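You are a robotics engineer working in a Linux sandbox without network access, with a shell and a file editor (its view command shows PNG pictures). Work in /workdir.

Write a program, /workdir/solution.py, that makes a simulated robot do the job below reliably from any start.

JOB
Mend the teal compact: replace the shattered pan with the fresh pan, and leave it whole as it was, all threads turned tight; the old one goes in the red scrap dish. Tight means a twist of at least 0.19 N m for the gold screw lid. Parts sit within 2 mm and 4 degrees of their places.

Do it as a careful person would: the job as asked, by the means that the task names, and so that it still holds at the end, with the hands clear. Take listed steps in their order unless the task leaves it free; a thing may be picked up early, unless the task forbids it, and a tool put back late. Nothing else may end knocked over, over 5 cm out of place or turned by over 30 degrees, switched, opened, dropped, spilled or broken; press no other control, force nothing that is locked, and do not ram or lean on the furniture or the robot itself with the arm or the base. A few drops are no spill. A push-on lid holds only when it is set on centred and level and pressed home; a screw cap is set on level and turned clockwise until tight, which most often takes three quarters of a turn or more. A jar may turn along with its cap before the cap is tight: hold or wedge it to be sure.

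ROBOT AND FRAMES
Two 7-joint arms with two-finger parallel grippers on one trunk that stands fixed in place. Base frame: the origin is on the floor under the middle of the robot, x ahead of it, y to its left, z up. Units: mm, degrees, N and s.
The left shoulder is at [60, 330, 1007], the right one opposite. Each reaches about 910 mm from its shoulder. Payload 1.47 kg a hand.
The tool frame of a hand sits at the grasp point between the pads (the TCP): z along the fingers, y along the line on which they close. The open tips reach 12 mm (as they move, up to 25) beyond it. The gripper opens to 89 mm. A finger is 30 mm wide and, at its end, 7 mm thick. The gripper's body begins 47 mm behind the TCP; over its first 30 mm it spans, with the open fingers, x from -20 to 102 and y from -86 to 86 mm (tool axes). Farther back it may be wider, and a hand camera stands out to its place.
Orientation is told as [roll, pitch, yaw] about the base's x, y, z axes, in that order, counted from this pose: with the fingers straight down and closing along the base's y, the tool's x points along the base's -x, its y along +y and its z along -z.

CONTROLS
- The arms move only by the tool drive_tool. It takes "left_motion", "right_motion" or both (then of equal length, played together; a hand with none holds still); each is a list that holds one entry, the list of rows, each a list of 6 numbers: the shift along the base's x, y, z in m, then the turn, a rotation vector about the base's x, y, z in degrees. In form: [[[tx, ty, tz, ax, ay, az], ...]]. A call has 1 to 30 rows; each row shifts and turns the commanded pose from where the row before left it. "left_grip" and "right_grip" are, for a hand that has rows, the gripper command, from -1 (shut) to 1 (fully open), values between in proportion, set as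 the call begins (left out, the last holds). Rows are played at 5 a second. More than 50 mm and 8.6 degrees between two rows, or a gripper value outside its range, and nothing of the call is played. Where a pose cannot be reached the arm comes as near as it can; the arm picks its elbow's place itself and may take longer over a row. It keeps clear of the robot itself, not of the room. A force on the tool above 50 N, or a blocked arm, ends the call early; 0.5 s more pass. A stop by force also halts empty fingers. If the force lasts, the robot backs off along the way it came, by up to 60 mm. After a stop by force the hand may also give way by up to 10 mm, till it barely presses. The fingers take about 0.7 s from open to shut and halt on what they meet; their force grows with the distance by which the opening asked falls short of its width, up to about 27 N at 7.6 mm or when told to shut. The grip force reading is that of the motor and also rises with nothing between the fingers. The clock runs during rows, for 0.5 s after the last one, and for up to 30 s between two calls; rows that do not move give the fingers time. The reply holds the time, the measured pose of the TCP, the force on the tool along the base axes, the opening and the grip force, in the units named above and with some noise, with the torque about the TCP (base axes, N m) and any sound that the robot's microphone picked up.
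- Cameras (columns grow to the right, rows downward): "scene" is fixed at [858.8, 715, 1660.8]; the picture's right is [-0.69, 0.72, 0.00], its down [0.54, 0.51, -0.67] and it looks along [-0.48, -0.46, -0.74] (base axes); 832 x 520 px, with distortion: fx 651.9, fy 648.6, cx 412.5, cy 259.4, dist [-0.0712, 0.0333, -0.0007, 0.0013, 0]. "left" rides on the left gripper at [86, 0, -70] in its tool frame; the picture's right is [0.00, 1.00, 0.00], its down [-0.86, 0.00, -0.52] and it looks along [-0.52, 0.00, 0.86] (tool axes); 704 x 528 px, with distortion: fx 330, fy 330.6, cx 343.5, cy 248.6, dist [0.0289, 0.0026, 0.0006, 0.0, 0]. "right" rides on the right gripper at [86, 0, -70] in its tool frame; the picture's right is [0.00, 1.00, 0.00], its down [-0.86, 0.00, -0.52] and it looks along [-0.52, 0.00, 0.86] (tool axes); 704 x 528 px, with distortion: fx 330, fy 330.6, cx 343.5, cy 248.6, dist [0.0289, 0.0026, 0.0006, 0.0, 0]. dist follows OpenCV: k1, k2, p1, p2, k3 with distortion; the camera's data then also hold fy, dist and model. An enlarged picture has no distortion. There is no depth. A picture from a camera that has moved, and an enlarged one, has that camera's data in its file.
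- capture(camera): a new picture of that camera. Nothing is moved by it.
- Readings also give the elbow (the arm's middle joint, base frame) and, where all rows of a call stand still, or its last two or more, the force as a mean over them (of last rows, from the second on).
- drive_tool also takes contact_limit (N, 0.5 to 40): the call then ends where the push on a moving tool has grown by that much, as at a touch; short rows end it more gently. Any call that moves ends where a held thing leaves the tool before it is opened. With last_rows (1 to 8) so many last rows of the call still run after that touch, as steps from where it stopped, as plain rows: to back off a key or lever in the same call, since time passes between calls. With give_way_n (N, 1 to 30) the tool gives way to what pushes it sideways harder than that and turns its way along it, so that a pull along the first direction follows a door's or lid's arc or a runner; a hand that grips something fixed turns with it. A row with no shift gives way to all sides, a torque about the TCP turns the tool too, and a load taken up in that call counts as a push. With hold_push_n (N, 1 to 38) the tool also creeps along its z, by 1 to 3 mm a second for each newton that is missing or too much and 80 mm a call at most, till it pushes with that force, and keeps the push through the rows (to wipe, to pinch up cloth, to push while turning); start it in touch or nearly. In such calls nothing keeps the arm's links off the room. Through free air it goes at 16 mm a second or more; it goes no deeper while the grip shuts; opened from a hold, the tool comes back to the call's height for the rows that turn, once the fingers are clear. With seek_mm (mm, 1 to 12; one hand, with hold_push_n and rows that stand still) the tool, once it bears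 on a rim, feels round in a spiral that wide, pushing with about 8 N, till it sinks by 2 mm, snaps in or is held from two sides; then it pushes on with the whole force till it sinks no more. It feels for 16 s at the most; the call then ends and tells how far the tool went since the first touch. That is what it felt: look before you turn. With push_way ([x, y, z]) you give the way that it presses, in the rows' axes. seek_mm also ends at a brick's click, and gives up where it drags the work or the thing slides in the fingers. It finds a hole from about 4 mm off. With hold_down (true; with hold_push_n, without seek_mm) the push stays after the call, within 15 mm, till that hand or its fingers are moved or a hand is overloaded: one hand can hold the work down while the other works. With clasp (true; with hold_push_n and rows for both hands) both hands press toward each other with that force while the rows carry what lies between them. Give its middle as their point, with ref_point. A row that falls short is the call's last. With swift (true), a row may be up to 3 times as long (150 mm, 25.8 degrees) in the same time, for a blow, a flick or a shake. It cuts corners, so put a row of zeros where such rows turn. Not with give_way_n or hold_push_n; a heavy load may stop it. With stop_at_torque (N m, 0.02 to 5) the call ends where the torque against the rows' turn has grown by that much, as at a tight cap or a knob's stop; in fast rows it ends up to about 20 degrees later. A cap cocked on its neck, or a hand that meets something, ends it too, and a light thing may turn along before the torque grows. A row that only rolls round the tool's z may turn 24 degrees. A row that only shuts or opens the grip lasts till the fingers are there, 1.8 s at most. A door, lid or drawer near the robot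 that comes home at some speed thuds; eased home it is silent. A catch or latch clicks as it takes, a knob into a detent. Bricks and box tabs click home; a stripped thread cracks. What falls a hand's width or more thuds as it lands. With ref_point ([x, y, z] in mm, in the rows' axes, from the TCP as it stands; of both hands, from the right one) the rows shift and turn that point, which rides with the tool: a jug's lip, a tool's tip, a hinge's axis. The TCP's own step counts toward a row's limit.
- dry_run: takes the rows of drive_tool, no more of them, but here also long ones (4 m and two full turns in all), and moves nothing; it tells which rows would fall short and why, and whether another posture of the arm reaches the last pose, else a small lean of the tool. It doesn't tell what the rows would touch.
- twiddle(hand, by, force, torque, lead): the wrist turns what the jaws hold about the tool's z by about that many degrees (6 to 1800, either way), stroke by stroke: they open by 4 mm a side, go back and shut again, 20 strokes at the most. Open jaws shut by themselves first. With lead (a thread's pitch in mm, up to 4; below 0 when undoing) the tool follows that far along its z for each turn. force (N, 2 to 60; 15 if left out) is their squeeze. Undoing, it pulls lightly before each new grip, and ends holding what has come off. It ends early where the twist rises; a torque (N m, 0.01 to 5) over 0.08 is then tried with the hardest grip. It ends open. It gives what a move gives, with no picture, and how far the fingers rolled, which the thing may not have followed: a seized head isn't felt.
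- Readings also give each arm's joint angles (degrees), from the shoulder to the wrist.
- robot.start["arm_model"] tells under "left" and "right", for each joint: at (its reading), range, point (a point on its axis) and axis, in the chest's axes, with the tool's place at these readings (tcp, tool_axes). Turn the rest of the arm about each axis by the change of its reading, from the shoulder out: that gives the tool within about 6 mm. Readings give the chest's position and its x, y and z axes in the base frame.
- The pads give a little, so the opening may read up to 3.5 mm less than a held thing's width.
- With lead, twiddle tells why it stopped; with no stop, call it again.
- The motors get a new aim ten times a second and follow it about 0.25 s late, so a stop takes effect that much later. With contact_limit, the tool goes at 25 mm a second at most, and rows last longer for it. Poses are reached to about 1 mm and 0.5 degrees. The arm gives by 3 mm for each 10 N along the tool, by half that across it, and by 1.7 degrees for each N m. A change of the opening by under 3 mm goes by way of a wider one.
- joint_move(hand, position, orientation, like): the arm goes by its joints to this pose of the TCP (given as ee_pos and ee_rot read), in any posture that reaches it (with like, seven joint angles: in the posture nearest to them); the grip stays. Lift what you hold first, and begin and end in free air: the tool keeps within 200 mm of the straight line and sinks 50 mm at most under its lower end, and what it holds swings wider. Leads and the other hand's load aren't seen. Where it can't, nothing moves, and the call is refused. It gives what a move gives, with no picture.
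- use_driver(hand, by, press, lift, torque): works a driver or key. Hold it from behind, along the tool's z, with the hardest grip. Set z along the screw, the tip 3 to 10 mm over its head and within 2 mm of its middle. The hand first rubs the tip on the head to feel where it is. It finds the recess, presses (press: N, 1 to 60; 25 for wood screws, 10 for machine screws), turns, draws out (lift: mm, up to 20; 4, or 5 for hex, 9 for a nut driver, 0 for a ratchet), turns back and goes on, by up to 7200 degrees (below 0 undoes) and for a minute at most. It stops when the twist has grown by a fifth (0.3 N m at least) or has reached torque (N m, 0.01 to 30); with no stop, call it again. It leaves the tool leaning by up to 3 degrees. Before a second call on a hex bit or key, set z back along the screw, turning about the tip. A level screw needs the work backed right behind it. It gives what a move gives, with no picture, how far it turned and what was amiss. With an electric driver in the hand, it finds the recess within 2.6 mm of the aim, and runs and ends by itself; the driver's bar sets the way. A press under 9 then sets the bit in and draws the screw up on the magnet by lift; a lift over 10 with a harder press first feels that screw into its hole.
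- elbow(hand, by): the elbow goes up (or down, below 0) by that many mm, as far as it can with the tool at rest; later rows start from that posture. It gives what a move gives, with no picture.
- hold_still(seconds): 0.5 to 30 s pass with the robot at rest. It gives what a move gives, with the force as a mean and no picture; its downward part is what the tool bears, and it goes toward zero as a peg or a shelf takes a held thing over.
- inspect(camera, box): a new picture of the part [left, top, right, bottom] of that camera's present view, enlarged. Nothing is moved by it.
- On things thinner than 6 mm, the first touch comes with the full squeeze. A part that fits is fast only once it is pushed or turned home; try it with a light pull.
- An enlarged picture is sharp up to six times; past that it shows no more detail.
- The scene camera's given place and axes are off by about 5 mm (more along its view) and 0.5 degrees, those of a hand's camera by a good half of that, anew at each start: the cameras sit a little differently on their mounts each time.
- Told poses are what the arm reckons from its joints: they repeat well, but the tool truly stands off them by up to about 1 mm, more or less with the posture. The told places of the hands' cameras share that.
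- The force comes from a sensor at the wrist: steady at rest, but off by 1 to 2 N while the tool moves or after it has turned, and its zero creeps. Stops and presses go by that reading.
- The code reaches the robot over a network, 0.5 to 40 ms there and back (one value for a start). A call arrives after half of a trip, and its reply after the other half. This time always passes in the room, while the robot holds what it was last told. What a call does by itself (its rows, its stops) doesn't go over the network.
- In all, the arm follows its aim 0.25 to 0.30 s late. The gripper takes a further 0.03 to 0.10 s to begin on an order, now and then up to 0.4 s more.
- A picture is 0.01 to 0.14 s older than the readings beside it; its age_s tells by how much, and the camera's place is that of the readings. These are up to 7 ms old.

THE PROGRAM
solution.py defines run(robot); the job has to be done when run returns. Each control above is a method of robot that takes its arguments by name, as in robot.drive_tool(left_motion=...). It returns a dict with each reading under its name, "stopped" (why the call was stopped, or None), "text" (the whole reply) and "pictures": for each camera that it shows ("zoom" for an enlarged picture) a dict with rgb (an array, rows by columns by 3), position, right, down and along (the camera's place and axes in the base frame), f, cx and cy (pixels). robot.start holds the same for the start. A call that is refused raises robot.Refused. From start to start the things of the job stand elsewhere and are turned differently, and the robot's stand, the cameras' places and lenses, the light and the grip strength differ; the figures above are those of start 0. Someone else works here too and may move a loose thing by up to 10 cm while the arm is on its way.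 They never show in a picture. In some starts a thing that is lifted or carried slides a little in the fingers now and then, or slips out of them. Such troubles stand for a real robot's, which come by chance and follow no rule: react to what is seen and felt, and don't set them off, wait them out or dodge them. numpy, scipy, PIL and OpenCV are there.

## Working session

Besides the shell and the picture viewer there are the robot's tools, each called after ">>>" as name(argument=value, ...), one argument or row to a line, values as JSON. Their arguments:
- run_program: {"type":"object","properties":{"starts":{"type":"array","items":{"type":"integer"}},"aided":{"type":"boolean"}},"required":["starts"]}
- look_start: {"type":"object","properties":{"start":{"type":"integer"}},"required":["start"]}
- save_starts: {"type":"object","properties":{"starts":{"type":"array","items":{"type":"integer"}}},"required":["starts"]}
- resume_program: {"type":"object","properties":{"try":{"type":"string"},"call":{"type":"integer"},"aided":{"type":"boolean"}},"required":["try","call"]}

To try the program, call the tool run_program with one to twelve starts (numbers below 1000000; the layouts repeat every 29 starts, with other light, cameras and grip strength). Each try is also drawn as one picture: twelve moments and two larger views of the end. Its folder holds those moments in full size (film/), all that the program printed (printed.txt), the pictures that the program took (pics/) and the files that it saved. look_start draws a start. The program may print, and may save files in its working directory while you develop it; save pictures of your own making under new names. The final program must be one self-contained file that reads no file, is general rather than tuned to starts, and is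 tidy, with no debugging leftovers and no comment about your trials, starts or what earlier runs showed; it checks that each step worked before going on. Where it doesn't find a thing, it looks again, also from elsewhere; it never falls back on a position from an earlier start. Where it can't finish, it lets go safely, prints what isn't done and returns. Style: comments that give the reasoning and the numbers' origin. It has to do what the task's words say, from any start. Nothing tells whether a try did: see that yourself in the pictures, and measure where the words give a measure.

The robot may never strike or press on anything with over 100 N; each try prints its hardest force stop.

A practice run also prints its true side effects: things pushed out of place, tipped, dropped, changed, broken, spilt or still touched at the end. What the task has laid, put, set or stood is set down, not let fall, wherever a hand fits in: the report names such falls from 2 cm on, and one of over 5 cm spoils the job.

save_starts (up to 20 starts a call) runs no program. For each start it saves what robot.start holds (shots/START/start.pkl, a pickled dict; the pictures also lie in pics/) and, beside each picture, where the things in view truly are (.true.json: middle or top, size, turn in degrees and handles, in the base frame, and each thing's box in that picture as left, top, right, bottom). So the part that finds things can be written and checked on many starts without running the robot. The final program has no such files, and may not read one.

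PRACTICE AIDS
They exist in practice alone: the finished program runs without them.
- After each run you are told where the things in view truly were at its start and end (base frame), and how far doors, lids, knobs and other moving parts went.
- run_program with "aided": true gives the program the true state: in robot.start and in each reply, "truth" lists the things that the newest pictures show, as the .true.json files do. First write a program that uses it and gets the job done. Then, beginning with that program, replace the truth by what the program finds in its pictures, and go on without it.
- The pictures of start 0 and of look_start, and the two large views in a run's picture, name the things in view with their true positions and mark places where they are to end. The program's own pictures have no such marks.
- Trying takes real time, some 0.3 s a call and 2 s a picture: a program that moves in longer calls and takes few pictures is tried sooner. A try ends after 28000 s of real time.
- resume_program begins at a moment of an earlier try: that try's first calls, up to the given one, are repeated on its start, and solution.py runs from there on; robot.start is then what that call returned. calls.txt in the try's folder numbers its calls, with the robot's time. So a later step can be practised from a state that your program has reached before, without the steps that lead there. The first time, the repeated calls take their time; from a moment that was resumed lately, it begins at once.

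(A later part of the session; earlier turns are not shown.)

View /tmp/m.png

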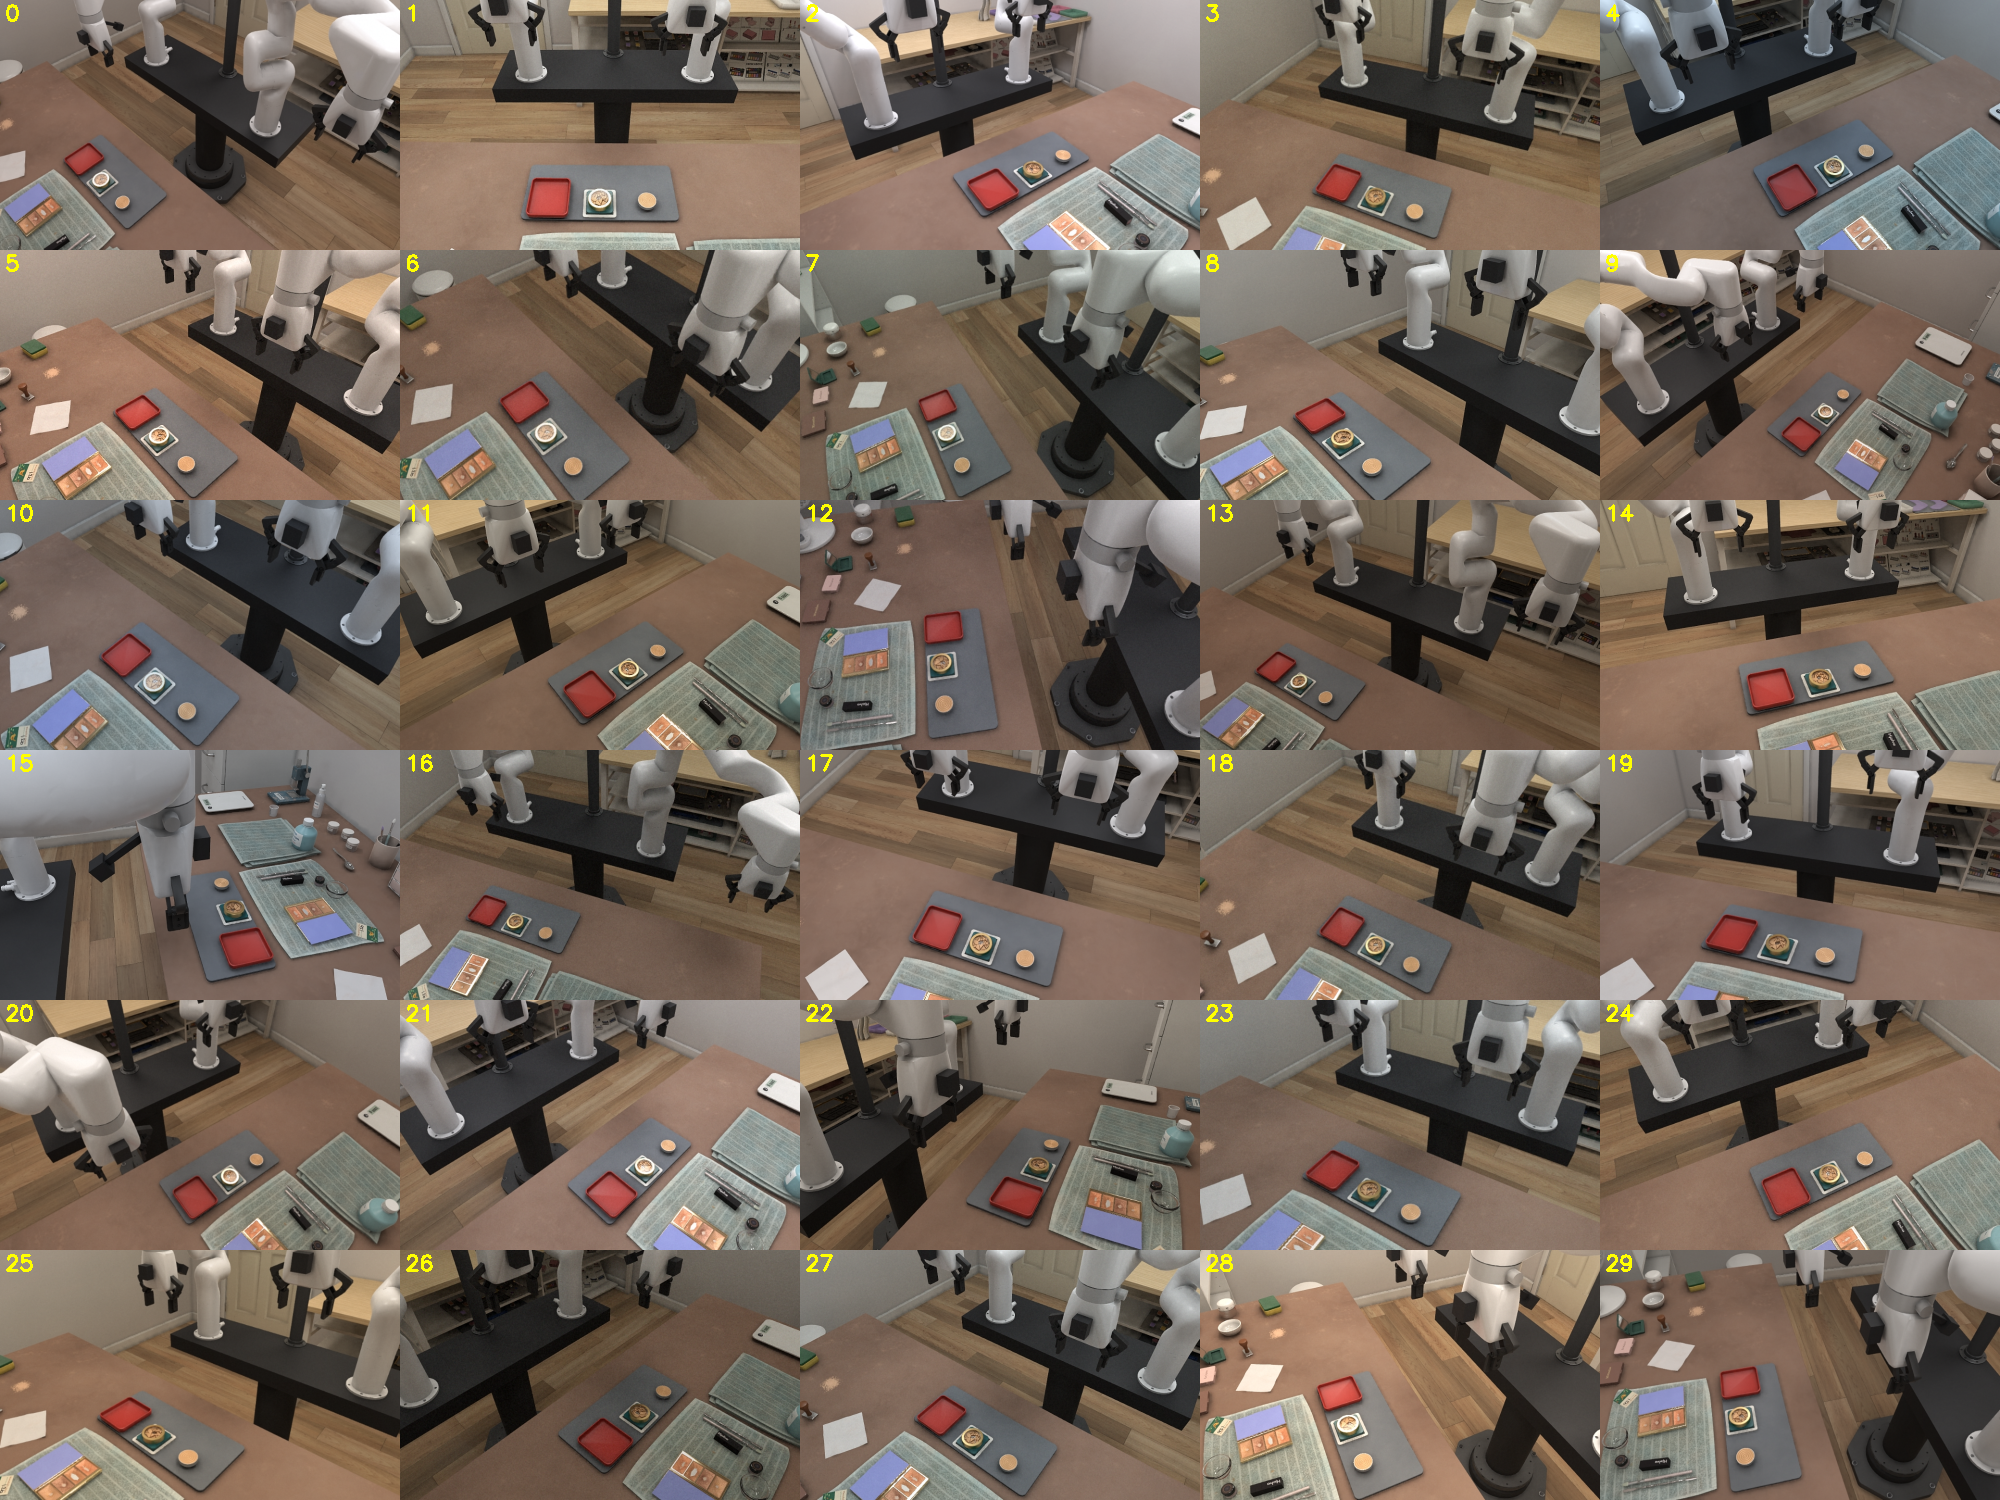

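```bash
cd /workdir; mkdir -p dev; cat > dev/lib0.py <<'E'
import numpy as np, cv2, pickle
from scipy.spatial.transform import Rotation as Rot
R0=np.diag([-1.,1.,-1.])
def rot_of(rpy): return Rot.from_euler('xyz',rpy,degrees=True)
class H:
    def __init__(s,robot):
        s.r=robot; s.last=robot.start
    def pos(s,h): return np.array(s.last[h+'_ee_pos'],float)
    def rot(s,h): return rot_of(s.last[h+'_ee_rot'])
    def show(s,h,tag=''):
        l=s.last
        print(tag,'t',l['time_s'],'pos',l[h+'_ee_pos'],'rot',l[h+'_ee_rot'],'F',l[h+'_ft_force'],'T',l[h+'_torque'],'gap',l[h+'_finger_gap'],'gf',l[h+'_gripper_force'],'j',l[h+'_joint angles'],'stop',l['stopped'])
    def drive(s,h,rows,grip=None,**kw):
        a={h+'_motion':[[list(map(float,r)) for r in rows]]}
        if grip is not None: a[h+'_grip']=float(grip)
        s.last=s.r.drive_tool(**a,**kw); return s.last
    def go(s,h,p,rpy=None,step=35,grip=None,**kw):
        d=(np.array(p,float)-s.pos(h))
        rv=np.zeros(3) if rpy is None else (rot_of(rpy)*s.rot(h).inv()).as_rotvec(degrees=True)
        n=int(max(1,np.ceil(np.linalg.norm(d)/step),np.ceil(np.linalg.norm(rv)/8)))
        return s.drive(h,[list(d/n/1000)+list(rv/n)]*n,grip,**kw)
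def truth(robot):
    return {t['name']:t for t in robot.start['truth']}
E
cat dev/lib0.py > solution.py; cat >> solution.py <<'E'
def run(robot):
    print(robot.start['truth'])
    h=H(robot); T=truth(robot)
    c=np.array(T['teal compact']['centre']); f=np.array(T['fresh pan']['centre'])
    r=h.go('right',[c[0],c[1],c[2]+90],[0,0,0]); h.show('right'); print(r['text']); print(r.keys(), r['pictures'].keys())
    r=robot.capture(camera='right'); print(r['text'])
    r=robot.inspect(camera='right',box=[250,170,450,350]); print(r['text']); print({k:v for k,v in r['pictures']['zoom'].items() if k!='rgb'},r['pictures']['zoom']['rgb'].shape)
    h.go('right',[c[0]+60,c[1],c[2]+90],[0,31,0]); h.show('right')
    r=robot.capture(camera='right')
    r=robot.inspect(camera='right',box=[200,120,500,400])
    h.go('right',[c[0]-80,c[1],c[2]+70],[0,-30,0]); h.show('right')
    r=robot.capture(camera='right')
    r=robot.inspect(camera='right',box=[250,170,450,350])
    h.go('right',[f[0]-80,f[1],f[2]+70],[0,-30,0]); h.show('right')
    r=robot.capture(camera='right')
    r=robot.inspect(camera='right',box=[250,170,450,350])
E
```

```text
(no output)
```

>>> run_program(
  starts=[0],
  aided=true,
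)

```text
start 0: the program ran to its end; ended at 10 s after 12 calls; force stops 0; side effects: none; picture: runs/004_start0/film.png
truly, at the start (base frame, mm): fresh pan middle [678.0, 215.0, 780.0], turned -90.0 degrees; gold screw lid middle [678.0, 100.0, 786.0], turned -90.0 degrees; shattered pan middle [678.0, 100.0, 784.0], turned -90.0 degrees; scrap dish top [666.0, -25.0, 772.0], turned -90.0 degrees; red scrap dish middle [666.0, -25.0, 776.0], turned -90.0 degrees; small work board middle [638.0, 100.0, 767.0], turned -90.0 degrees; teal compact middle [678.0, 100.0, 775.0], turned -90.0 degrees
truly, at the end (base frame, mm): fresh pan middle [678.0, 215.0, 780.0], turned -90.0 degrees; gold screw lid middle [678.0, 100.0, 786.0], turned -90.0 degrees; shattered pan middle [678.0, 100.0, 784.0], turned -90.0 degrees; scrap dish top [666.0, -25.0, 772.0], turned -90.0 degrees; small work board middle [638.0, 100.0, 767.0], turned -90.0 degrees; teal compact middle [678.0, 100.0, 775.0], turned -90.0 degrees; red scrap dish middle [666.0, -25.0, 776.0], turned -90.0 degrees; lipstick cap middle [885.0, 185.0, 775.0], turned 86.0 degrees; silicone applicator brush middle [892.0, 219.0, 769.0], turned 0.0 degrees; makeup spatula middle [886.0, 235.0, 767.0], turned -1.0 degrees; peach highlighter pan middle [842.0, 54.0, 771.0], turned -87.0 degrees; copper highlighter pan middle [873.0, 56.0, 771.0], turned -87.0 degrees; ribbed hand towel middle [898.0, 100.0, 763.0], its own corners [[755.0, 273.0, 763.0], [765.0, -76.0, 763.0], [1024.0, -88.0, 763.0], [1020.0, 283.0, 763.0]], 100% lying open; lipstick middle [919.0, 182.0, 775.0], turned 86.0 degrees; highlighter palette middle [888.0, 56.0, 770.0], turned -87.0 degrees; bronze highlighter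 pan middle [903.0, 58.0, 771.0], turned -87.0 degrees
truly, parts that move: palette lid turns from 0 (shut) to 180 (open) degrees: 180 at the start, 180 to 180 on the way, 180 at the end
: [760.0, 775.0]}, {'name': 'teal compact', 'centre': [678.0, 100.0, 775.0], 'size': [64.0, 64.0, 14.0], 'yaw': -90.0, 'tilt': 0, 'foot_top_z': [768.0, 782.0]}]
 t 3.7 pos [649.1, 70.0, 884.8] rot [0.1, 0.1, 0.0] F [0.1, 0.1, 0.7] T [0.0, 0.02, 0.0] gap 88.9 gf 0.1 j [41.5, 70.1, -36.3, 24.2, 34.0, 90.1, -152.6] stop None
time_s: 3.7
left_ee_pos: [311.2, 642.2, 1110.0]
left_ee_rot: [0.1, 0.0, 0.0]
left_ft_force: [0.1, 0.1, 0.1]
left_torque: [-0.01, 0.02, 0.0]
left_finger_gap: 88.9
left_gripper_force: 0.1
left_joint angles: [-58.7, -14.7, 6.4, 108.6, 1.6, 85.9, 127.3]
left_elbow: [52.8, 306.9, 1304.2]
right_ee_pos: [649.1, 70.0, 884.8]
right_ee_rot: [0.1, 0.1, 0.0]
right_ft_force: [0.1, 0.1, 0.7]
right_torque: [0.0, 0.02, 0.0]
right_finger_gap: 88.9
right_gripper_force: 0.1
right_joint angles: [41.5, 70.1, -36.3, 24.2, 34.0, 90.1, -152.6]
right_elbow: [297.9, -161.1, 1067.0]
right hand out of reach, approached as far as the arm can: row 11 (row 11: the arm is stretched; short by 13.0 mm and 0.0 degrees)
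right joints allow a turn about the tool's z of: [330.0, -20.0]
chest position: [-0.1, -0.0, 1007.0]
chest axes: [[1.0, 0.0, 0.0], [0.0, 1.0, 0.0], [0.0, 0.0, 1.0]]
dict_keys(['stopped', 'text', 'time_s', 'left_ee_pos', 'left_ee_rot', 'left_ft_force', 'left_torque', 'left_finger_gap', 'left_gripper_force', 'left_joint angles', 'left_elbow', 'right_ee_pos', 'right_ee_rot', 'right_ft_force', 'right_torque', 'right_finger_gap', 'right_gripper_force', 'right_joint angles', 'right_elbow', 'right hand out of reach, approached as far as the arm can', "right joints allow a turn about the tool's z of", 'chest position', 'chest axes', 'truth', 'pictures']) dict_keys([])
taken
2.93 times; it has an f, cx and cy of its own
{'position': array([563.1,  70. , 953.8]), 'right': array([-0.001 ,  1.    ,  0.0012]), 'down': array([8.567e-01, 2.000e-04, 5.158e-01]), 'along': array([ 0.5158,  0.0015, -0.8567]), 'f': 966.2, 'cx': 333.1, 'cy': 229.3, 'age_s': 0.052} (525, 704, 3)
 t 5.4 pos [649.0, 69.7, 883.3] rot [0.0, 0.2, 0.0] F [0.1, 0.1, 0.3] T [-0.01, 0.02, 0.0] gap 88.9 gf 0.0 j [40.8, 71.1, -36.2, 22.3, 34.1, 90.8, -152.2] stop None
 t 7.8 pos [599.0, 99.6, 845.0] rot [-0.2, -30.1, 0.3] F [0.1, -1.9, -0.3] T [0.24, -0.02, 0.14] gap 88.9 gf 0.1 j [82.5, 51.1, -49.8, 93.4, 26.9, 29.7, -149.2] stop None
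 t 10.1 pos [597.1, 216.2, 849.6] rot [-0.1, -30.1, 0.2] F [-0.6, -0.9, -0.1] T [0.13, -0.09, 0.07] gap 88.9 gf 0.1 j [76.2, 66.4, -49.6, 60.1, 26.1, 47.6, -137.0] stop None
```

```bash
cd /workdir; ls runs/004_start0 runs/004_start0/pics; cat runs/004_start0/calls.txt
```

```text
runs/004_start0:
calls.txt
film
film.png
pics
printed.txt
solution.py

runs/004_start0/pics:
000_left.json
000_left.png
000_right.json
000_right.png
000_scene.json
000_scene.png
002_right.json
002_right.png
003_zoom.json
003_zoom.png
006_right.json
006_right.png
007_zoom.json
007_zoom.png
009_right.json
009_right.png
010_zoom.json
010_zoom.png
012_right.json
012_right.png
013_zoom.json
013_zoom.png
1 3.7 s drive_tool
2 3.8 s capture
3 3.8 s inspect
4 5.4 s drive_tool
5 5.4 s capture
6 5.4 s inspect
7 7.8 s drive_tool
8 7.8 s capture
9 7.9 s inspect
10 10.1 s drive_tool
11 10.1 s capture
12 10.1 s inspect
```

View /workdir/runs/004_start0/film.png

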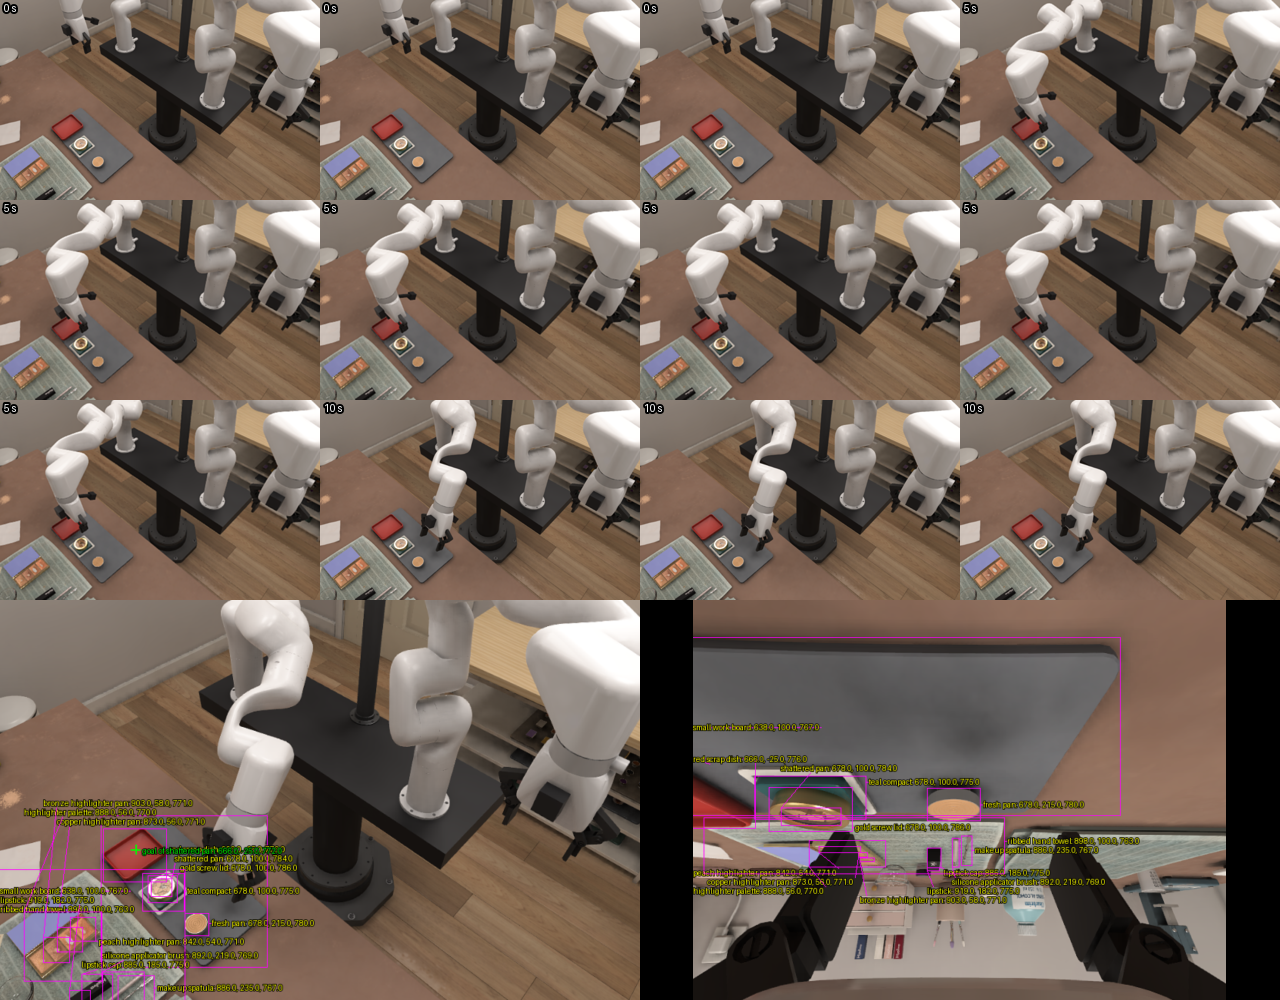

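```bash
cd /workdir; cat > dev/mont.py <<'E'
import sys,cv2,numpy as np
# usage: mont.py out cols scale rot files...
out,cols,scale,rot=sys.argv[1],int(sys.argv[2]),float(sys.argv[3]),int(sys.argv[4])
ims=[]
for f in sys.argv[5:]:
    im=cv2.imread(f)
    if rot: im=im[::-1,::-1].copy()
    im=cv2.resize(im,None,fx=scale,fy=scale,interpolation=cv2.INTER_AREA if scale<1 else cv2.INTER_CUBIC)
    cv2.putText(im,'/'.join(f.split('/')[-3:]).replace('pics/',''),(5,15),0,0.45,(0,255,255),1)
    ims.append(im)
h=max(i.shape[0] for i in ims); w=max(i.shape[1] for i in ims)
rows=(len(ims)+cols-1)//cols
M=np.zeros((rows*h,cols*w,3),np.uint8)
for k,i in enumerate(ims):
    M[k//cols*h:k//cols*h+i.shape[0],k%cols*w:k%cols*w+i.shape[1]]=i
cv2.imwrite(out,M)
E
P=runs/004_start0/pics; python3 dev/mont.py /tmp/m.png 2 1 1 $P/002_right.png $P/003_zoom.png $P/009_right.png $P/010_zoom.png $P/012_right.png $P/013_zoom.png
```

```text
(no output)
```

View /tmp/m.png

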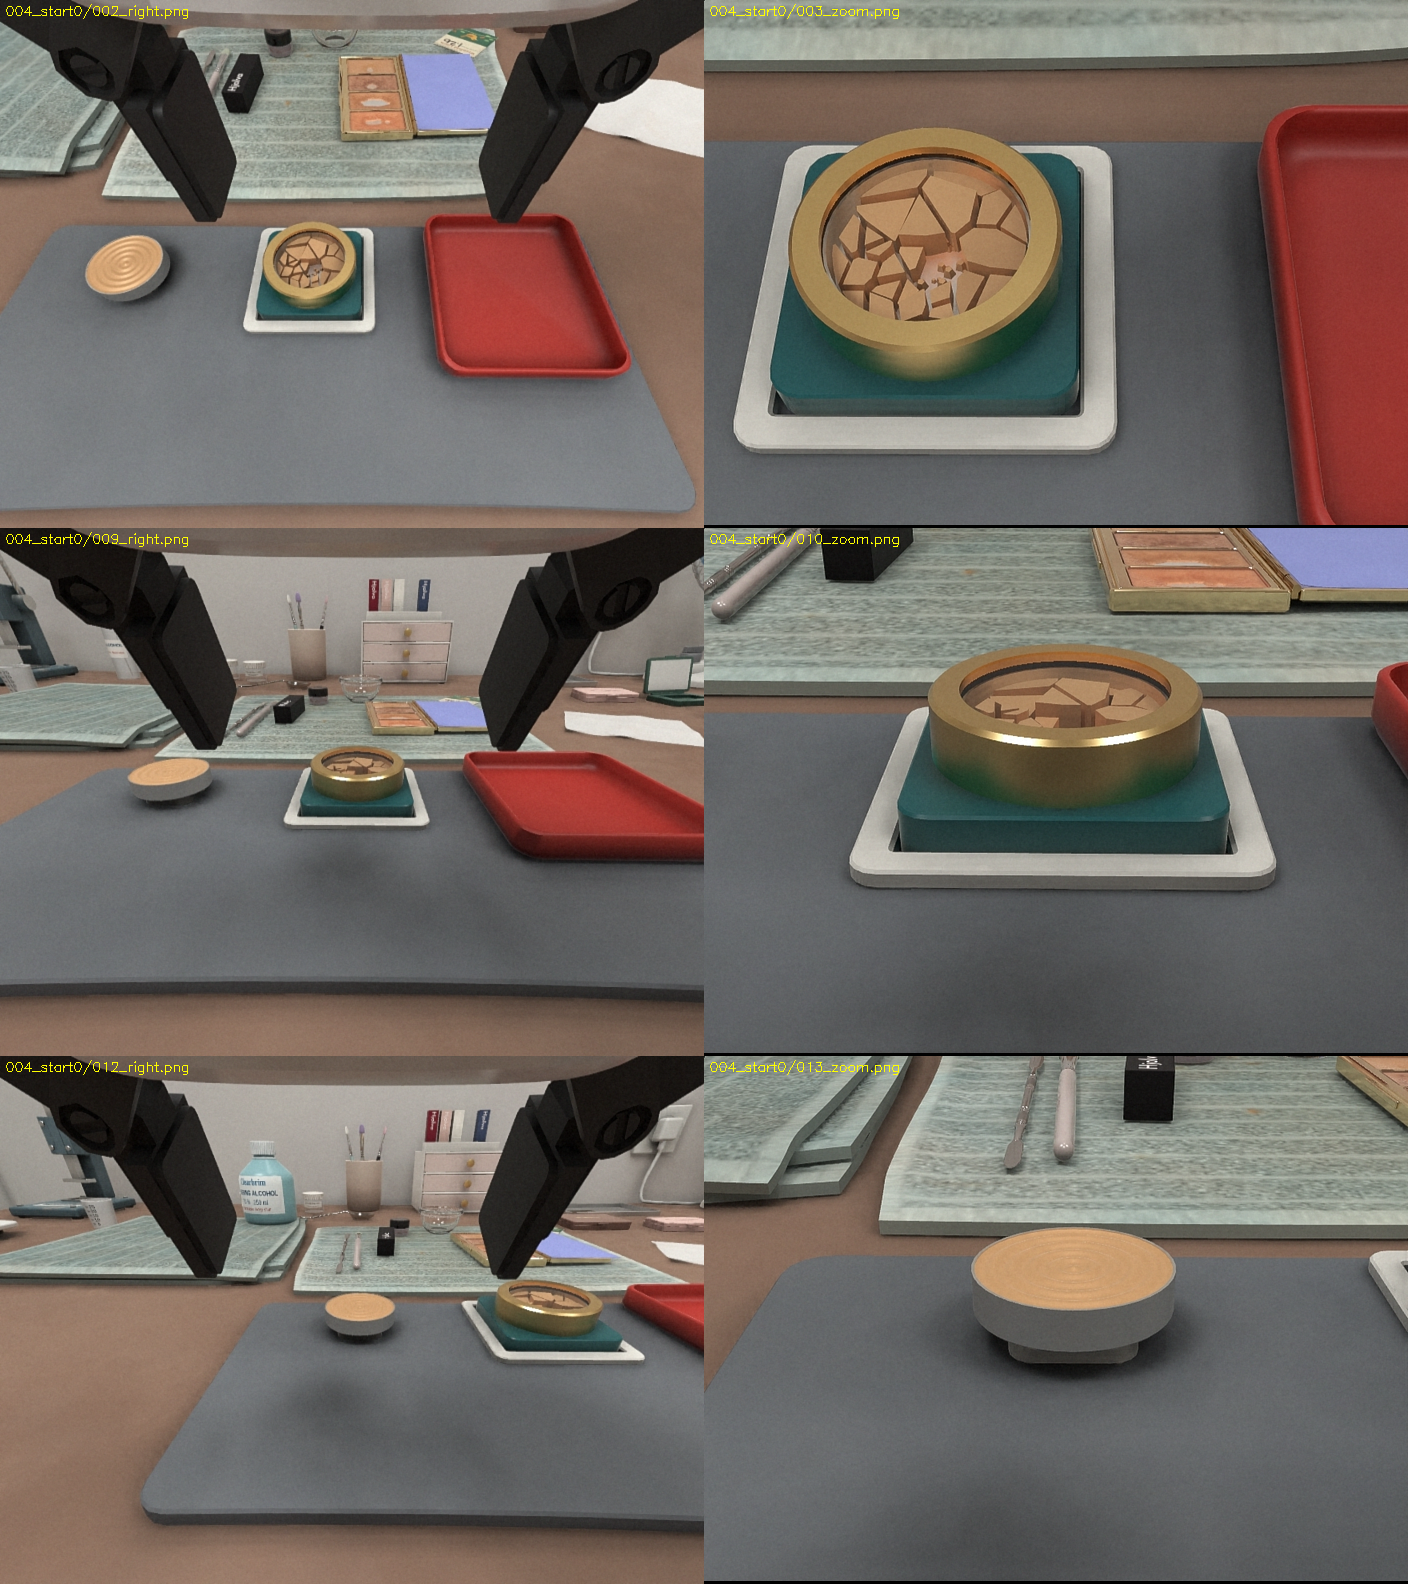

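```bash
cd /workdir; cat dev/lib0.py > solution.py; cat >> solution.py <<'E'
def run(robot):
    h=H(robot); T=truth(robot)
    c=np.array(T['teal compact']['centre']); f=np.array(T['fresh pan']['centre'])
    a='right'
    h.go(a,[c[0]-85,c[1],830],[0,0,0]); h.show(a)
    for g in [1,0.7,0.5,0.3,0.15,0,-0.2,-0.6,-1]:
        h.go(a,[c[0]-85,c[1],800],[0,0,0],grip=g)
        h.drive(a,[[0]*6]*3); h.show(a,'g %.2f'%g)
        h.drive(a,[[0,0,-0.001,0,0,0]]*30,contact_limit=2); h.show(a,'   touch')
        h.drive(a,[[0]*6]*3); h.show(a,'   rest')
        h.go(a,[c[0]-85,c[1],800],[0,0,0])
    print(h.last['text'])
E
```

```text
(no output)
```

>>> run_program(
  starts=[4],
  aided=true,
)

```text
start 4: the program ran to its end; ended at 69 s after 46 calls; force stops 0; side effects: none; picture: runs/005_start4/film.png
truly, at the start (base frame, mm): fresh pan middle [628.0, 115.0, 780.0], turned -90.0 degrees; gold screw lid middle [628.0, 0.0, 786.0], turned -90.0 degrees; shattered pan middle [628.0, 0.0, 784.0], turned -90.0 degrees; scrap dish top [616.0, -125.0, 772.0], turned -90.0 degrees; red scrap dish middle [616.0, -125.0, 776.0], turned -90.0 degrees; small work board middle [588.0, 0.0, 767.0], turned -90.0 degrees; teal compact middle [628.0, 0.0, 775.0], turned -90.0 degrees
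truly, at the end (base frame, mm): fresh pan middle [628.0, 115.0, 780.0], turned -90.0 degrees; gold screw lid middle [628.0, 0.0, 786.0], turned -90.0 degrees; shattered pan middle [628.0, 0.0, 784.0], turned -90.0 degrees; scrap dish top [616.0, -125.0, 772.0], turned -90.0 degrees; small work board middle [588.0, 0.0, 767.0], turned -90.0 degrees; teal compact middle [628.0, 0.0, 775.0], turned -90.0 degrees; red scrap dish middle [616.0, -125.0, 776.0], turned -90.0 degrees; peach highlighter pan middle [792.0, -46.0, 771.0], turned -87.0 degrees; copper highlighter pan middle [823.0, -44.0, 771.0], turned -87.0 degrees; sticky note middle [816.0, -116.0, 773.0], its own corners [[778.0, -81.0, 774.0], [781.0, -154.0, 772.0], [854.0, -151.0, 772.0], [851.0, -77.0, 774.0]], 100% lying open; highlighter palette middle [838.0, -44.0, 770.0], turned -87.0 degrees; lipstick cap middle [835.0, 85.0, 775.0], turned 86.0 degrees; ribbed hand towel middle [848.0, 0.0, 763.0], its own corners [[705.0, 173.0, 763.0], [715.0, -176.0, 763.0], [974.0, -188.0, 763.0], [970.0, 183.0, 763.0]], 100% lying open; bronze highlighter pan middle [853.0, -42.0, 771.0], turned -87.0 degrees; silicone applicator brush middle [842.0, 119.0, 769.0], turned 0.0 degrees; palette lid middle [841.0, -108.0, 770.0], turned to 180.0 degrees (shut 0.0, open 180.0)
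truly, parts that move: palette lid turns from 0 (shut) to 180 (open) degrees: 180 at the start, 180 to 180 on the way, 180 at the end
0.9, 96.3, -51.7, 61.6, -115.3] stop stopped in row 10 (right hand): the force on the tool changed by as much as was asked; the commanded pose now lies on the row's line, as far along as the tool got
   rest t 55.8 pos [542.2, 0.5, 792.4] rot [0.0, -0.1, -0.1] F [0.1, 0.1, 0.2] T [-0.01, 0.02, -0.01] gap 36.0 gf 0.0 j [168.8, -53.4, -120.9, 96.3, -51.7, 61.6, -115.2] stop None
g -0.60 t 58.4 pos [543.5, 0.5, 800.2] rot [-0.1, 0.0, -0.2] F [0.0, 0.1, 0.1] T [0.0, 0.0, -0.01] gap 18.0 gf 0.0 j [168.6, -53.1, -120.3, 95.8, -51.2, 62.5, -115.6] stop None
   touch t 60.7 pos [543.6, 0.5, 793.1] rot [-0.1, 0.0, -0.2] F [0.0, -0.1, -0.1] T [0.0, 0.01, 0.01] gap 18.0 gf 0.1 j [168.7, -53.7, -120.7, 95.9, -51.8, 62.0, -115.3] stop stopped in row 8 (right hand): the force on the tool changed by as much as was asked; the commanded pose now lies on the row's line, as far along as the tool got
   rest t 61.8 pos [543.6, 0.4, 793.1] rot [-0.1, 0.0, -0.2] F [0.0, 0.0, -0.1] T [-0.01, 0.0, 0.01] gap 18.0 gf 0.3 j [168.7, -53.7, -120.7, 95.9, -51.8, 62.0, -115.3] stop None
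g -1.00 t 64.5 pos [543.3, 0.2, 799.7] rot [0.0, -0.1, -0.2] F [0.0, 0.0, 0.1] T [0.0, 0.0, 0.0] gap 0.0 gf 22.3 j [168.4, -53.2, -120.1, 96.0, -51.5, 62.5, -115.4] stop None
   touch t 67.0 pos [543.1, 0.7, 792.3] rot [0.0, -0.1, -0.2] F [-0.1, 0.0, 0.2] T [0.03, 0.01, 0.0] gap 0.0 gf 21.3 j [168.7, -53.9, -120.5, 96.0, -52.1, 62.0, -115.1] stop stopped in row 10 (right hand): the force on the tool changed by as much as was asked; the commanded pose now lies on the row's line, as far along as the tool got
   rest t 68.2 pos [543.1, 0.7, 792.3] rot [0.0, -0.1, -0.2] F [0.0, 0.0, 0.0] T [0.01, 0.0, 0.01] gap 0.0 gf 22.2 j [168.7, -53.9, -120.5, 96.1, -52.1, 61.9, -115.1] stop None
time_s: 68.9
left_ee_pos: [427.9, 177.0, 1054.7]
left_ee_rot: [0.0, 0.0, 0.0]
left_ft_force: [0.2, 0.2, 0.3]
left_torque: [-0.03, 0.02, 0.0]
left_finger_gap: 88.8
left_gripper_force: 0.2
left_joint angles: [73.1, -22.4, -42.1, 118.3, -15.1, 79.1, -143.8]
left_elbow: [72.1, 413.1, 1293.1]
right_ee_pos: [543.4, -0.1, 800.3]
right_ee_rot: [0.3, 0.4, 0.4]
right_ft_force: [0.1, -0.1, -0.2]
right_torque: [0.0, 0.01, 0.0]
right_finger_gap: 0.0
right_gripper_force: 21.8
right_joint angles: [168.0, -53.6, -119.6, 95.8, -51.3, 62.8, -116.2]
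right_elbow: [315.0, -337.8, 1160.0]
right joints allow a turn about the tool's z of: [290.0, -60.0]
chest position: [-0.0, 0.1, 1006.9]
chest axes: [[1.0, 0.0, 0.0], [0.0, 1.0, 0.0], [0.0, 0.0, 1.0]]
```

```bash
cd /workdir; cat $(ls -d runs/* | tail -1)/printed.txt
```

```text
 t 2.6 pos [542.4, 0.6, 830.6] rot [0.0, 0.1, 0.0] F [0.1, -0.2, 0.5] T [0.05, 0.01, -0.01] gap 88.8 gf 0.1 j [169.8, -47.3, -122.3, 95.7, -44.2, 62.8, -119.1] stop None
g 1.00 t 4.6 pos [542.9, -0.1, 799.6] rot [0.0, 0.0, 0.0] F [-0.2, 0.0, 0.2] T [-0.01, -0.02, 0.0] gap 88.8 gf 0.1 j [169.9, -50.9, -123.0, 96.4, -48.4, 60.7, -117.0] stop None
   touch t 9.4 pos [543.5, 0.3, 780.2] rot [0.0, 0.0, 0.0] F [0.1, 0.0, 0.4] T [0.0, 0.0, 0.0] gap 88.8 gf 0.1 j [170.6, -53.0, -124.2, 96.3, -50.2, 59.2, -116.2] stop stopped in row 21 (right hand): the force on the tool changed by as much as was asked; the commanded pose now lies on the row's line, as far along as the tool got
   rest t 10.6 pos [543.5, 0.3, 780.2] rot [0.0, 0.0, 0.0] F [-0.2, 0.0, 0.3] T [-0.01, -0.02, 0.01] gap 88.8 gf 0.0 j [170.6, -52.9, -124.2, 96.3, -50.2, 59.2, -116.2] stop None
g 0.70 t 13.7 pos [543.2, 0.3, 800.1] rot [0.0, 0.0, -0.1] F [0.0, -0.1, -0.2] T [0.01, 0.0, 0.01] gap 76.0 gf 0.0 j [169.6, -51.4, -122.3, 96.2, -49.0, 61.1, -116.7] stop None
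   touch t 17.7 pos [543.1, 0.7, 785.0] rot [0.0, 0.0, -0.1] F [0.1, 0.0, 0.5] T [0.0, 0.01, 0.01] gap 76.0 gf 0.1 j [170.1, -52.9, -123.3, 96.3, -50.4, 59.9, -116.0] stop stopped in row 17 (right hand): the force on the tool changed by as much as was asked; the commanded pose now lies on the row's line, as far along as the tool got
   rest t 18.9 pos [543.1, 0.8, 785.0] rot [0.0, 0.0, -0.1] F [0.1, -0.2, 0.2] T [0.01, 0.02, 0.01] gap 76.0 gf 0.2 j [170.1, -52.9, -123.3, 96.3, -50.5, 59.9, -116.0] stop None
g 0.50 t 23.6 pos [543.1, -0.0, 799.2] rot [0.0, 0.0, 0.4] F [0.0, 0.0, 0.1] T [0.0, 0.0, 0.0] gap 66.8 gf 0.1 j [169.2, -51.9, -121.8, 96.2, -49.6, 61.4, -116.9] stop None
   touch t 27.1 pos [543.0, -0.3, 787.4] rot [0.0, 0.0, 0.4] F [0.0, -0.1, 0.5] T [0.0, -0.01, -0.01] gap 66.8 gf 0.1 j [169.6, -53.0, -122.5, 96.4, -50.8, 60.4, -116.4] stop stopped in row 15 (right hand): the force on the tool changed by as much as was asked; the commanded pose now lies on the row's line, as far along as the tool got
   rest t 28.2 pos [543.0, -0.2, 787.4] rot [0.0, 0.0, 0.4] F [0.0, -0.1, 0.2] T [0.01, 0.0, 0.0] gap 66.8 gf 0.0 j [169.6, -53.0, -122.5, 96.4, -50.8, 60.4, -116.3] stop None
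g 0.30 t 30.9 pos [543.6, 0.6, 800.1] rot [0.0, -0.1, -0.1] F [0.0, 0.0, 0.1] T [0.0, 0.01, 0.0] gap 58.0 gf 0.1 j [169.2, -52.1, -121.5, 96.1, -49.9, 61.7, -116.2] stop None
   touch t 34.0 pos [543.3, 0.8, 789.2] rot [0.0, 0.0, -0.1] F [-0.2, -0.2, 0.5] T [0.0, -0.02, 0.01] gap 58.0 gf 0.0 j [169.5, -53.1, -122.1, 96.2, -50.9, 60.8, -115.8] stop stopped in row 13 (right hand): the force on the tool changed by as much as was asked; the commanded pose now lies on the row's line, as far along as the tool got
   rest t 35.1 pos [543.2, 0.9, 789.2] rot [0.0, 0.0, -0.1] F [-0.2, 0.0, 0.1] T [-0.01, -0.02, 0.01] gap 58.0 gf 0.2 j [169.5, -53.1, -122.1, 96.2, -50.9, 60.8, -115.7] stop None
g 0.15 t 38.3 pos [543.7, 0.1, 800.2] rot [0.0, -0.1, -0.1] F [-0.2, 0.0, 0.0] T [0.0, -0.01, 0.0] gap 50.8 gf 0.0 j [169.0, -52.4, -121.1, 96.0, -50.3, 61.9, -116.1] stop None
   touch t 41.3 pos [543.6, -0.1, 790.9] rot [0.0, 0.0, -0.1] F [0.0, -0.5, 0.6] T [0.03, 0.01, 0.01] gap 50.8 gf 0.2 j [169.2, -53.3, -121.7, 96.1, -51.2, 61.2, -115.7] stop stopped in row 12 (right hand): the force on the tool changed by as much as was asked; the commanded pose now lies on the row's line, as far along as the tool got
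   rest t 42.4 pos [543.6, 0.1, 790.9] rot [0.0, -0.1, -0.1] F [0.0, -0.2, 0.0] T [0.01, 0.01, 0.0] gap 50.8 gf 0.1 j [169.2, -53.3, -121.7, 96.1, -51.2, 61.2, -115.7] stop None
g 0.00 t 45.0 pos [543.1, -0.2, 800.4] rot [0.2, 0.4, -0.1] F [0.1, 0.1, -0.1] T [-0.02, 0.0, -0.01] gap 44.8 gf 0.1 j [168.5, -52.7, -120.6, 95.9, -50.3, 62.2, -116.2] stop None
   touch t 47.8 pos [543.0, 1.0, 791.6] rot [0.2, 0.4, -0.1] F [-0.1, -0.2, 0.5] T [0.0, 0.01, 0.0] gap 44.8 gf 0.0 j [169.0, -53.7, -121.2, 95.8, -51.1, 61.6, -115.8] stop stopped in row 11 (right hand): the force on the tool changed by as much as was asked; the commanded pose now lies on the row's line, as far along as the tool got
   rest t 49.0 pos [543.0, 1.1, 791.7] rot [0.2, 0.4, -0.1] F [-0.1, -0.2, 0.3] T [0.0, 0.01, 0.0] gap 44.8 gf 0.4 j [169.0, -53.7, -121.1, 95.8, -51.1, 61.6, -115.8] stop None
g -0.20 t 52.1 pos [542.4, 0.0, 799.9] rot [0.0, -0.1, -0.1] F [0.0, -0.1, 0.0] T [0.02, -0.01, 0.01] gap 36.0 gf 0.1 j [168.5, -52.7, -120.4, 96.3, -51.0, 62.1, -115.6] stop None
   touch t 54.7 pos [542.3, 0.4, 792.3] rot [0.0, -0.1, -0.1] F [-0.2, 0.1, 0.4] T [-0.02, 0.0, 0.0] gap 36.0 gf 0.0 j [168.8, -53.5, -120.9, 96.3, -51.7, 61.6, -115.3] stop stopped in row 10 (right hand): the force on the tool changed by as much as was asked; the commanded pose now lies on the row's line, as far along as the tool got
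   rest t 55.8 pos [542.2, 0.5, 792.4] rot [0.0, -0.1, -0.1] F [0.1, 0.1, 0.2] T [-0.01, 0.02, -0.01] gap 36.0 gf 0.0 j [168.8, -53.4, -120.9, 96.3, -51.7, 61.6, -115.2] stop None
g -0.60 t 58.4 pos [543.5, 0.5, 800.2] rot [-0.1, 0.0, -0.2] F [0.0, 0.1, 0.1] T [0.0, 0.0, -0.01] gap 18.0 gf 0.0 j [168.6, -53.1, -120.3, 95.8, -51.2, 62.5, -115.6] stop None
   touch t 60.7 pos [543.6, 0.5, 793.1] rot [-0.1, 0.0, -0.2] F [0.0, -0.1, -0.1] T [0.0, 0.01, 0.01] gap 18.0 gf 0.1 j [168.7, -53.7, -120.7, 95.9, -51.8, 62.0, -115.3] stop stopped in row 8 (right hand): the force on the tool changed by as much as was asked; the commanded pose now lies on the row's line, as far along as the tool got
   rest t 61.8 pos [543.6, 0.4, 793.1] rot [-0.1, 0.0, -0.2] F [0.0, 0.0, -0.1] T [-0.01, 0.0, 0.01] gap 18.0 gf 0.3 j [168.7, -53.7, -120.7, 95.9, -51.8, 62.0, -115.3] stop None
g -1.00 t 64.5 pos [543.3, 0.2, 799.7] rot [0.0, -0.1, -0.2] F [0.0, 0.0, 0.1] T [0.0, 0.0, 0.0] gap 0.0 gf 22.3 j [168.4, -53.2, -120.1, 96.0, -51.5, 62.5, -115.4] stop None
   touch t 67.0 pos [543.1, 0.7, 792.3] rot [0.0, -0.1, -0.2] F [-0.1, 0.0, 0.2] T [0.03, 0.01, 0.0] gap 0.0 gf 21.3 j [168.7, -53.9, -120.5, 96.0, -52.1, 62.0, -115.1] stop stopped in row 10 (right hand): the force on the tool changed by as much as was asked; the commanded pose now lies on the row's line, as far along as the tool got
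   rest t 68.2 pos [543.1, 0.7, 792.3] rot [0.0, -0.1, -0.2] F [0.0, 0.0, 0.0] T [0.01, 0.0, 0.01] gap 0.0 gf 22.2 j [168.7, -53.9, -120.5, 96.1, -52.1, 61.9, -115.1] stop None
time_s: 68.9
left_ee_pos: [427.9, 177.0, 1054.7]
left_ee_rot: [0.0, 0.0, 0.0]
left_ft_force: [0.2, 0.2, 0.3]
left_torque: [-0.03, 0.02, 0.0]
left_finger_gap: 88.8
left_gripper_force: 0.2
left_joint angles: [73.1, -22.4, -42.1, 118.3, -15.1, 79.1, -143.8]
left_elbow: [72.1, 413.1, 1293.1]
right_ee_pos: [543.4, -0.1, 800.3]
right_ee_rot: [0.3, 0.4, 0.4]
right_ft_force: [0.1, -0.1, -0.2]
right_torque: [0.0, 0.01, 0.0]
right_finger_gap: 0.0
right_gripper_force: 21.8
right_joint angles: [168.0, -53.6, -119.6, 95.8, -51.3, 62.8, -116.2]
right_elbow: [315.0, -337.8, 1160.0]
right joints allow a turn about the tool's z of: [290.0, -60.0]
chest position: [-0.0, 0.1, 1006.9]
chest axes: [[1.0, 0.0, 0.0], [0.0, 1.0, 0.0], [0.0, 0.0, 1.0]]
```

```bash
cd /workdir; cat dev/lib0.py > solution.py; cat >> solution.py <<'E'
def run(robot):
    h=H(robot); T=truth(robot)
    c=np.array(T['teal compact']['centre']); f=np.array(T['fresh pan']['centre'])
    a='right'
    h.go(a,[c[0],c[1],860],[0,0,-120],grip=0.6); h.show(a)
    h.go(a,[c[0],c[1],860],[0,0,-240],grip=0.6); h.show(a)
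    h.go(a,[c[0],c[1],803],[0,0,-240],step=15); h.show(a)
    h.go(a,[c[0],c[1],803],[0,0,-240],step=15); h.show(a)
    h.drive(a,[[0]*6]*5,grip=-1); h.show(a,'grip')
    for i in range(12):
        h.drive(a,[[0,0,0,0,0,2]]*1+[[0]*6]*2); h.show(a,'turn')
    for i in range(13):
        h.drive(a,[[0,0,0,0,0,5]]*4+[[0]*6]*2); h.show(a,'turn')
    robot.capture(camera=a)
    r=robot.capture(camera=a); print([t for t in r['truth'] if 'lid' in t['name'] or 'compact' in t['name']])
    print(h.last['text'])
E
```

```text
(no output)
```

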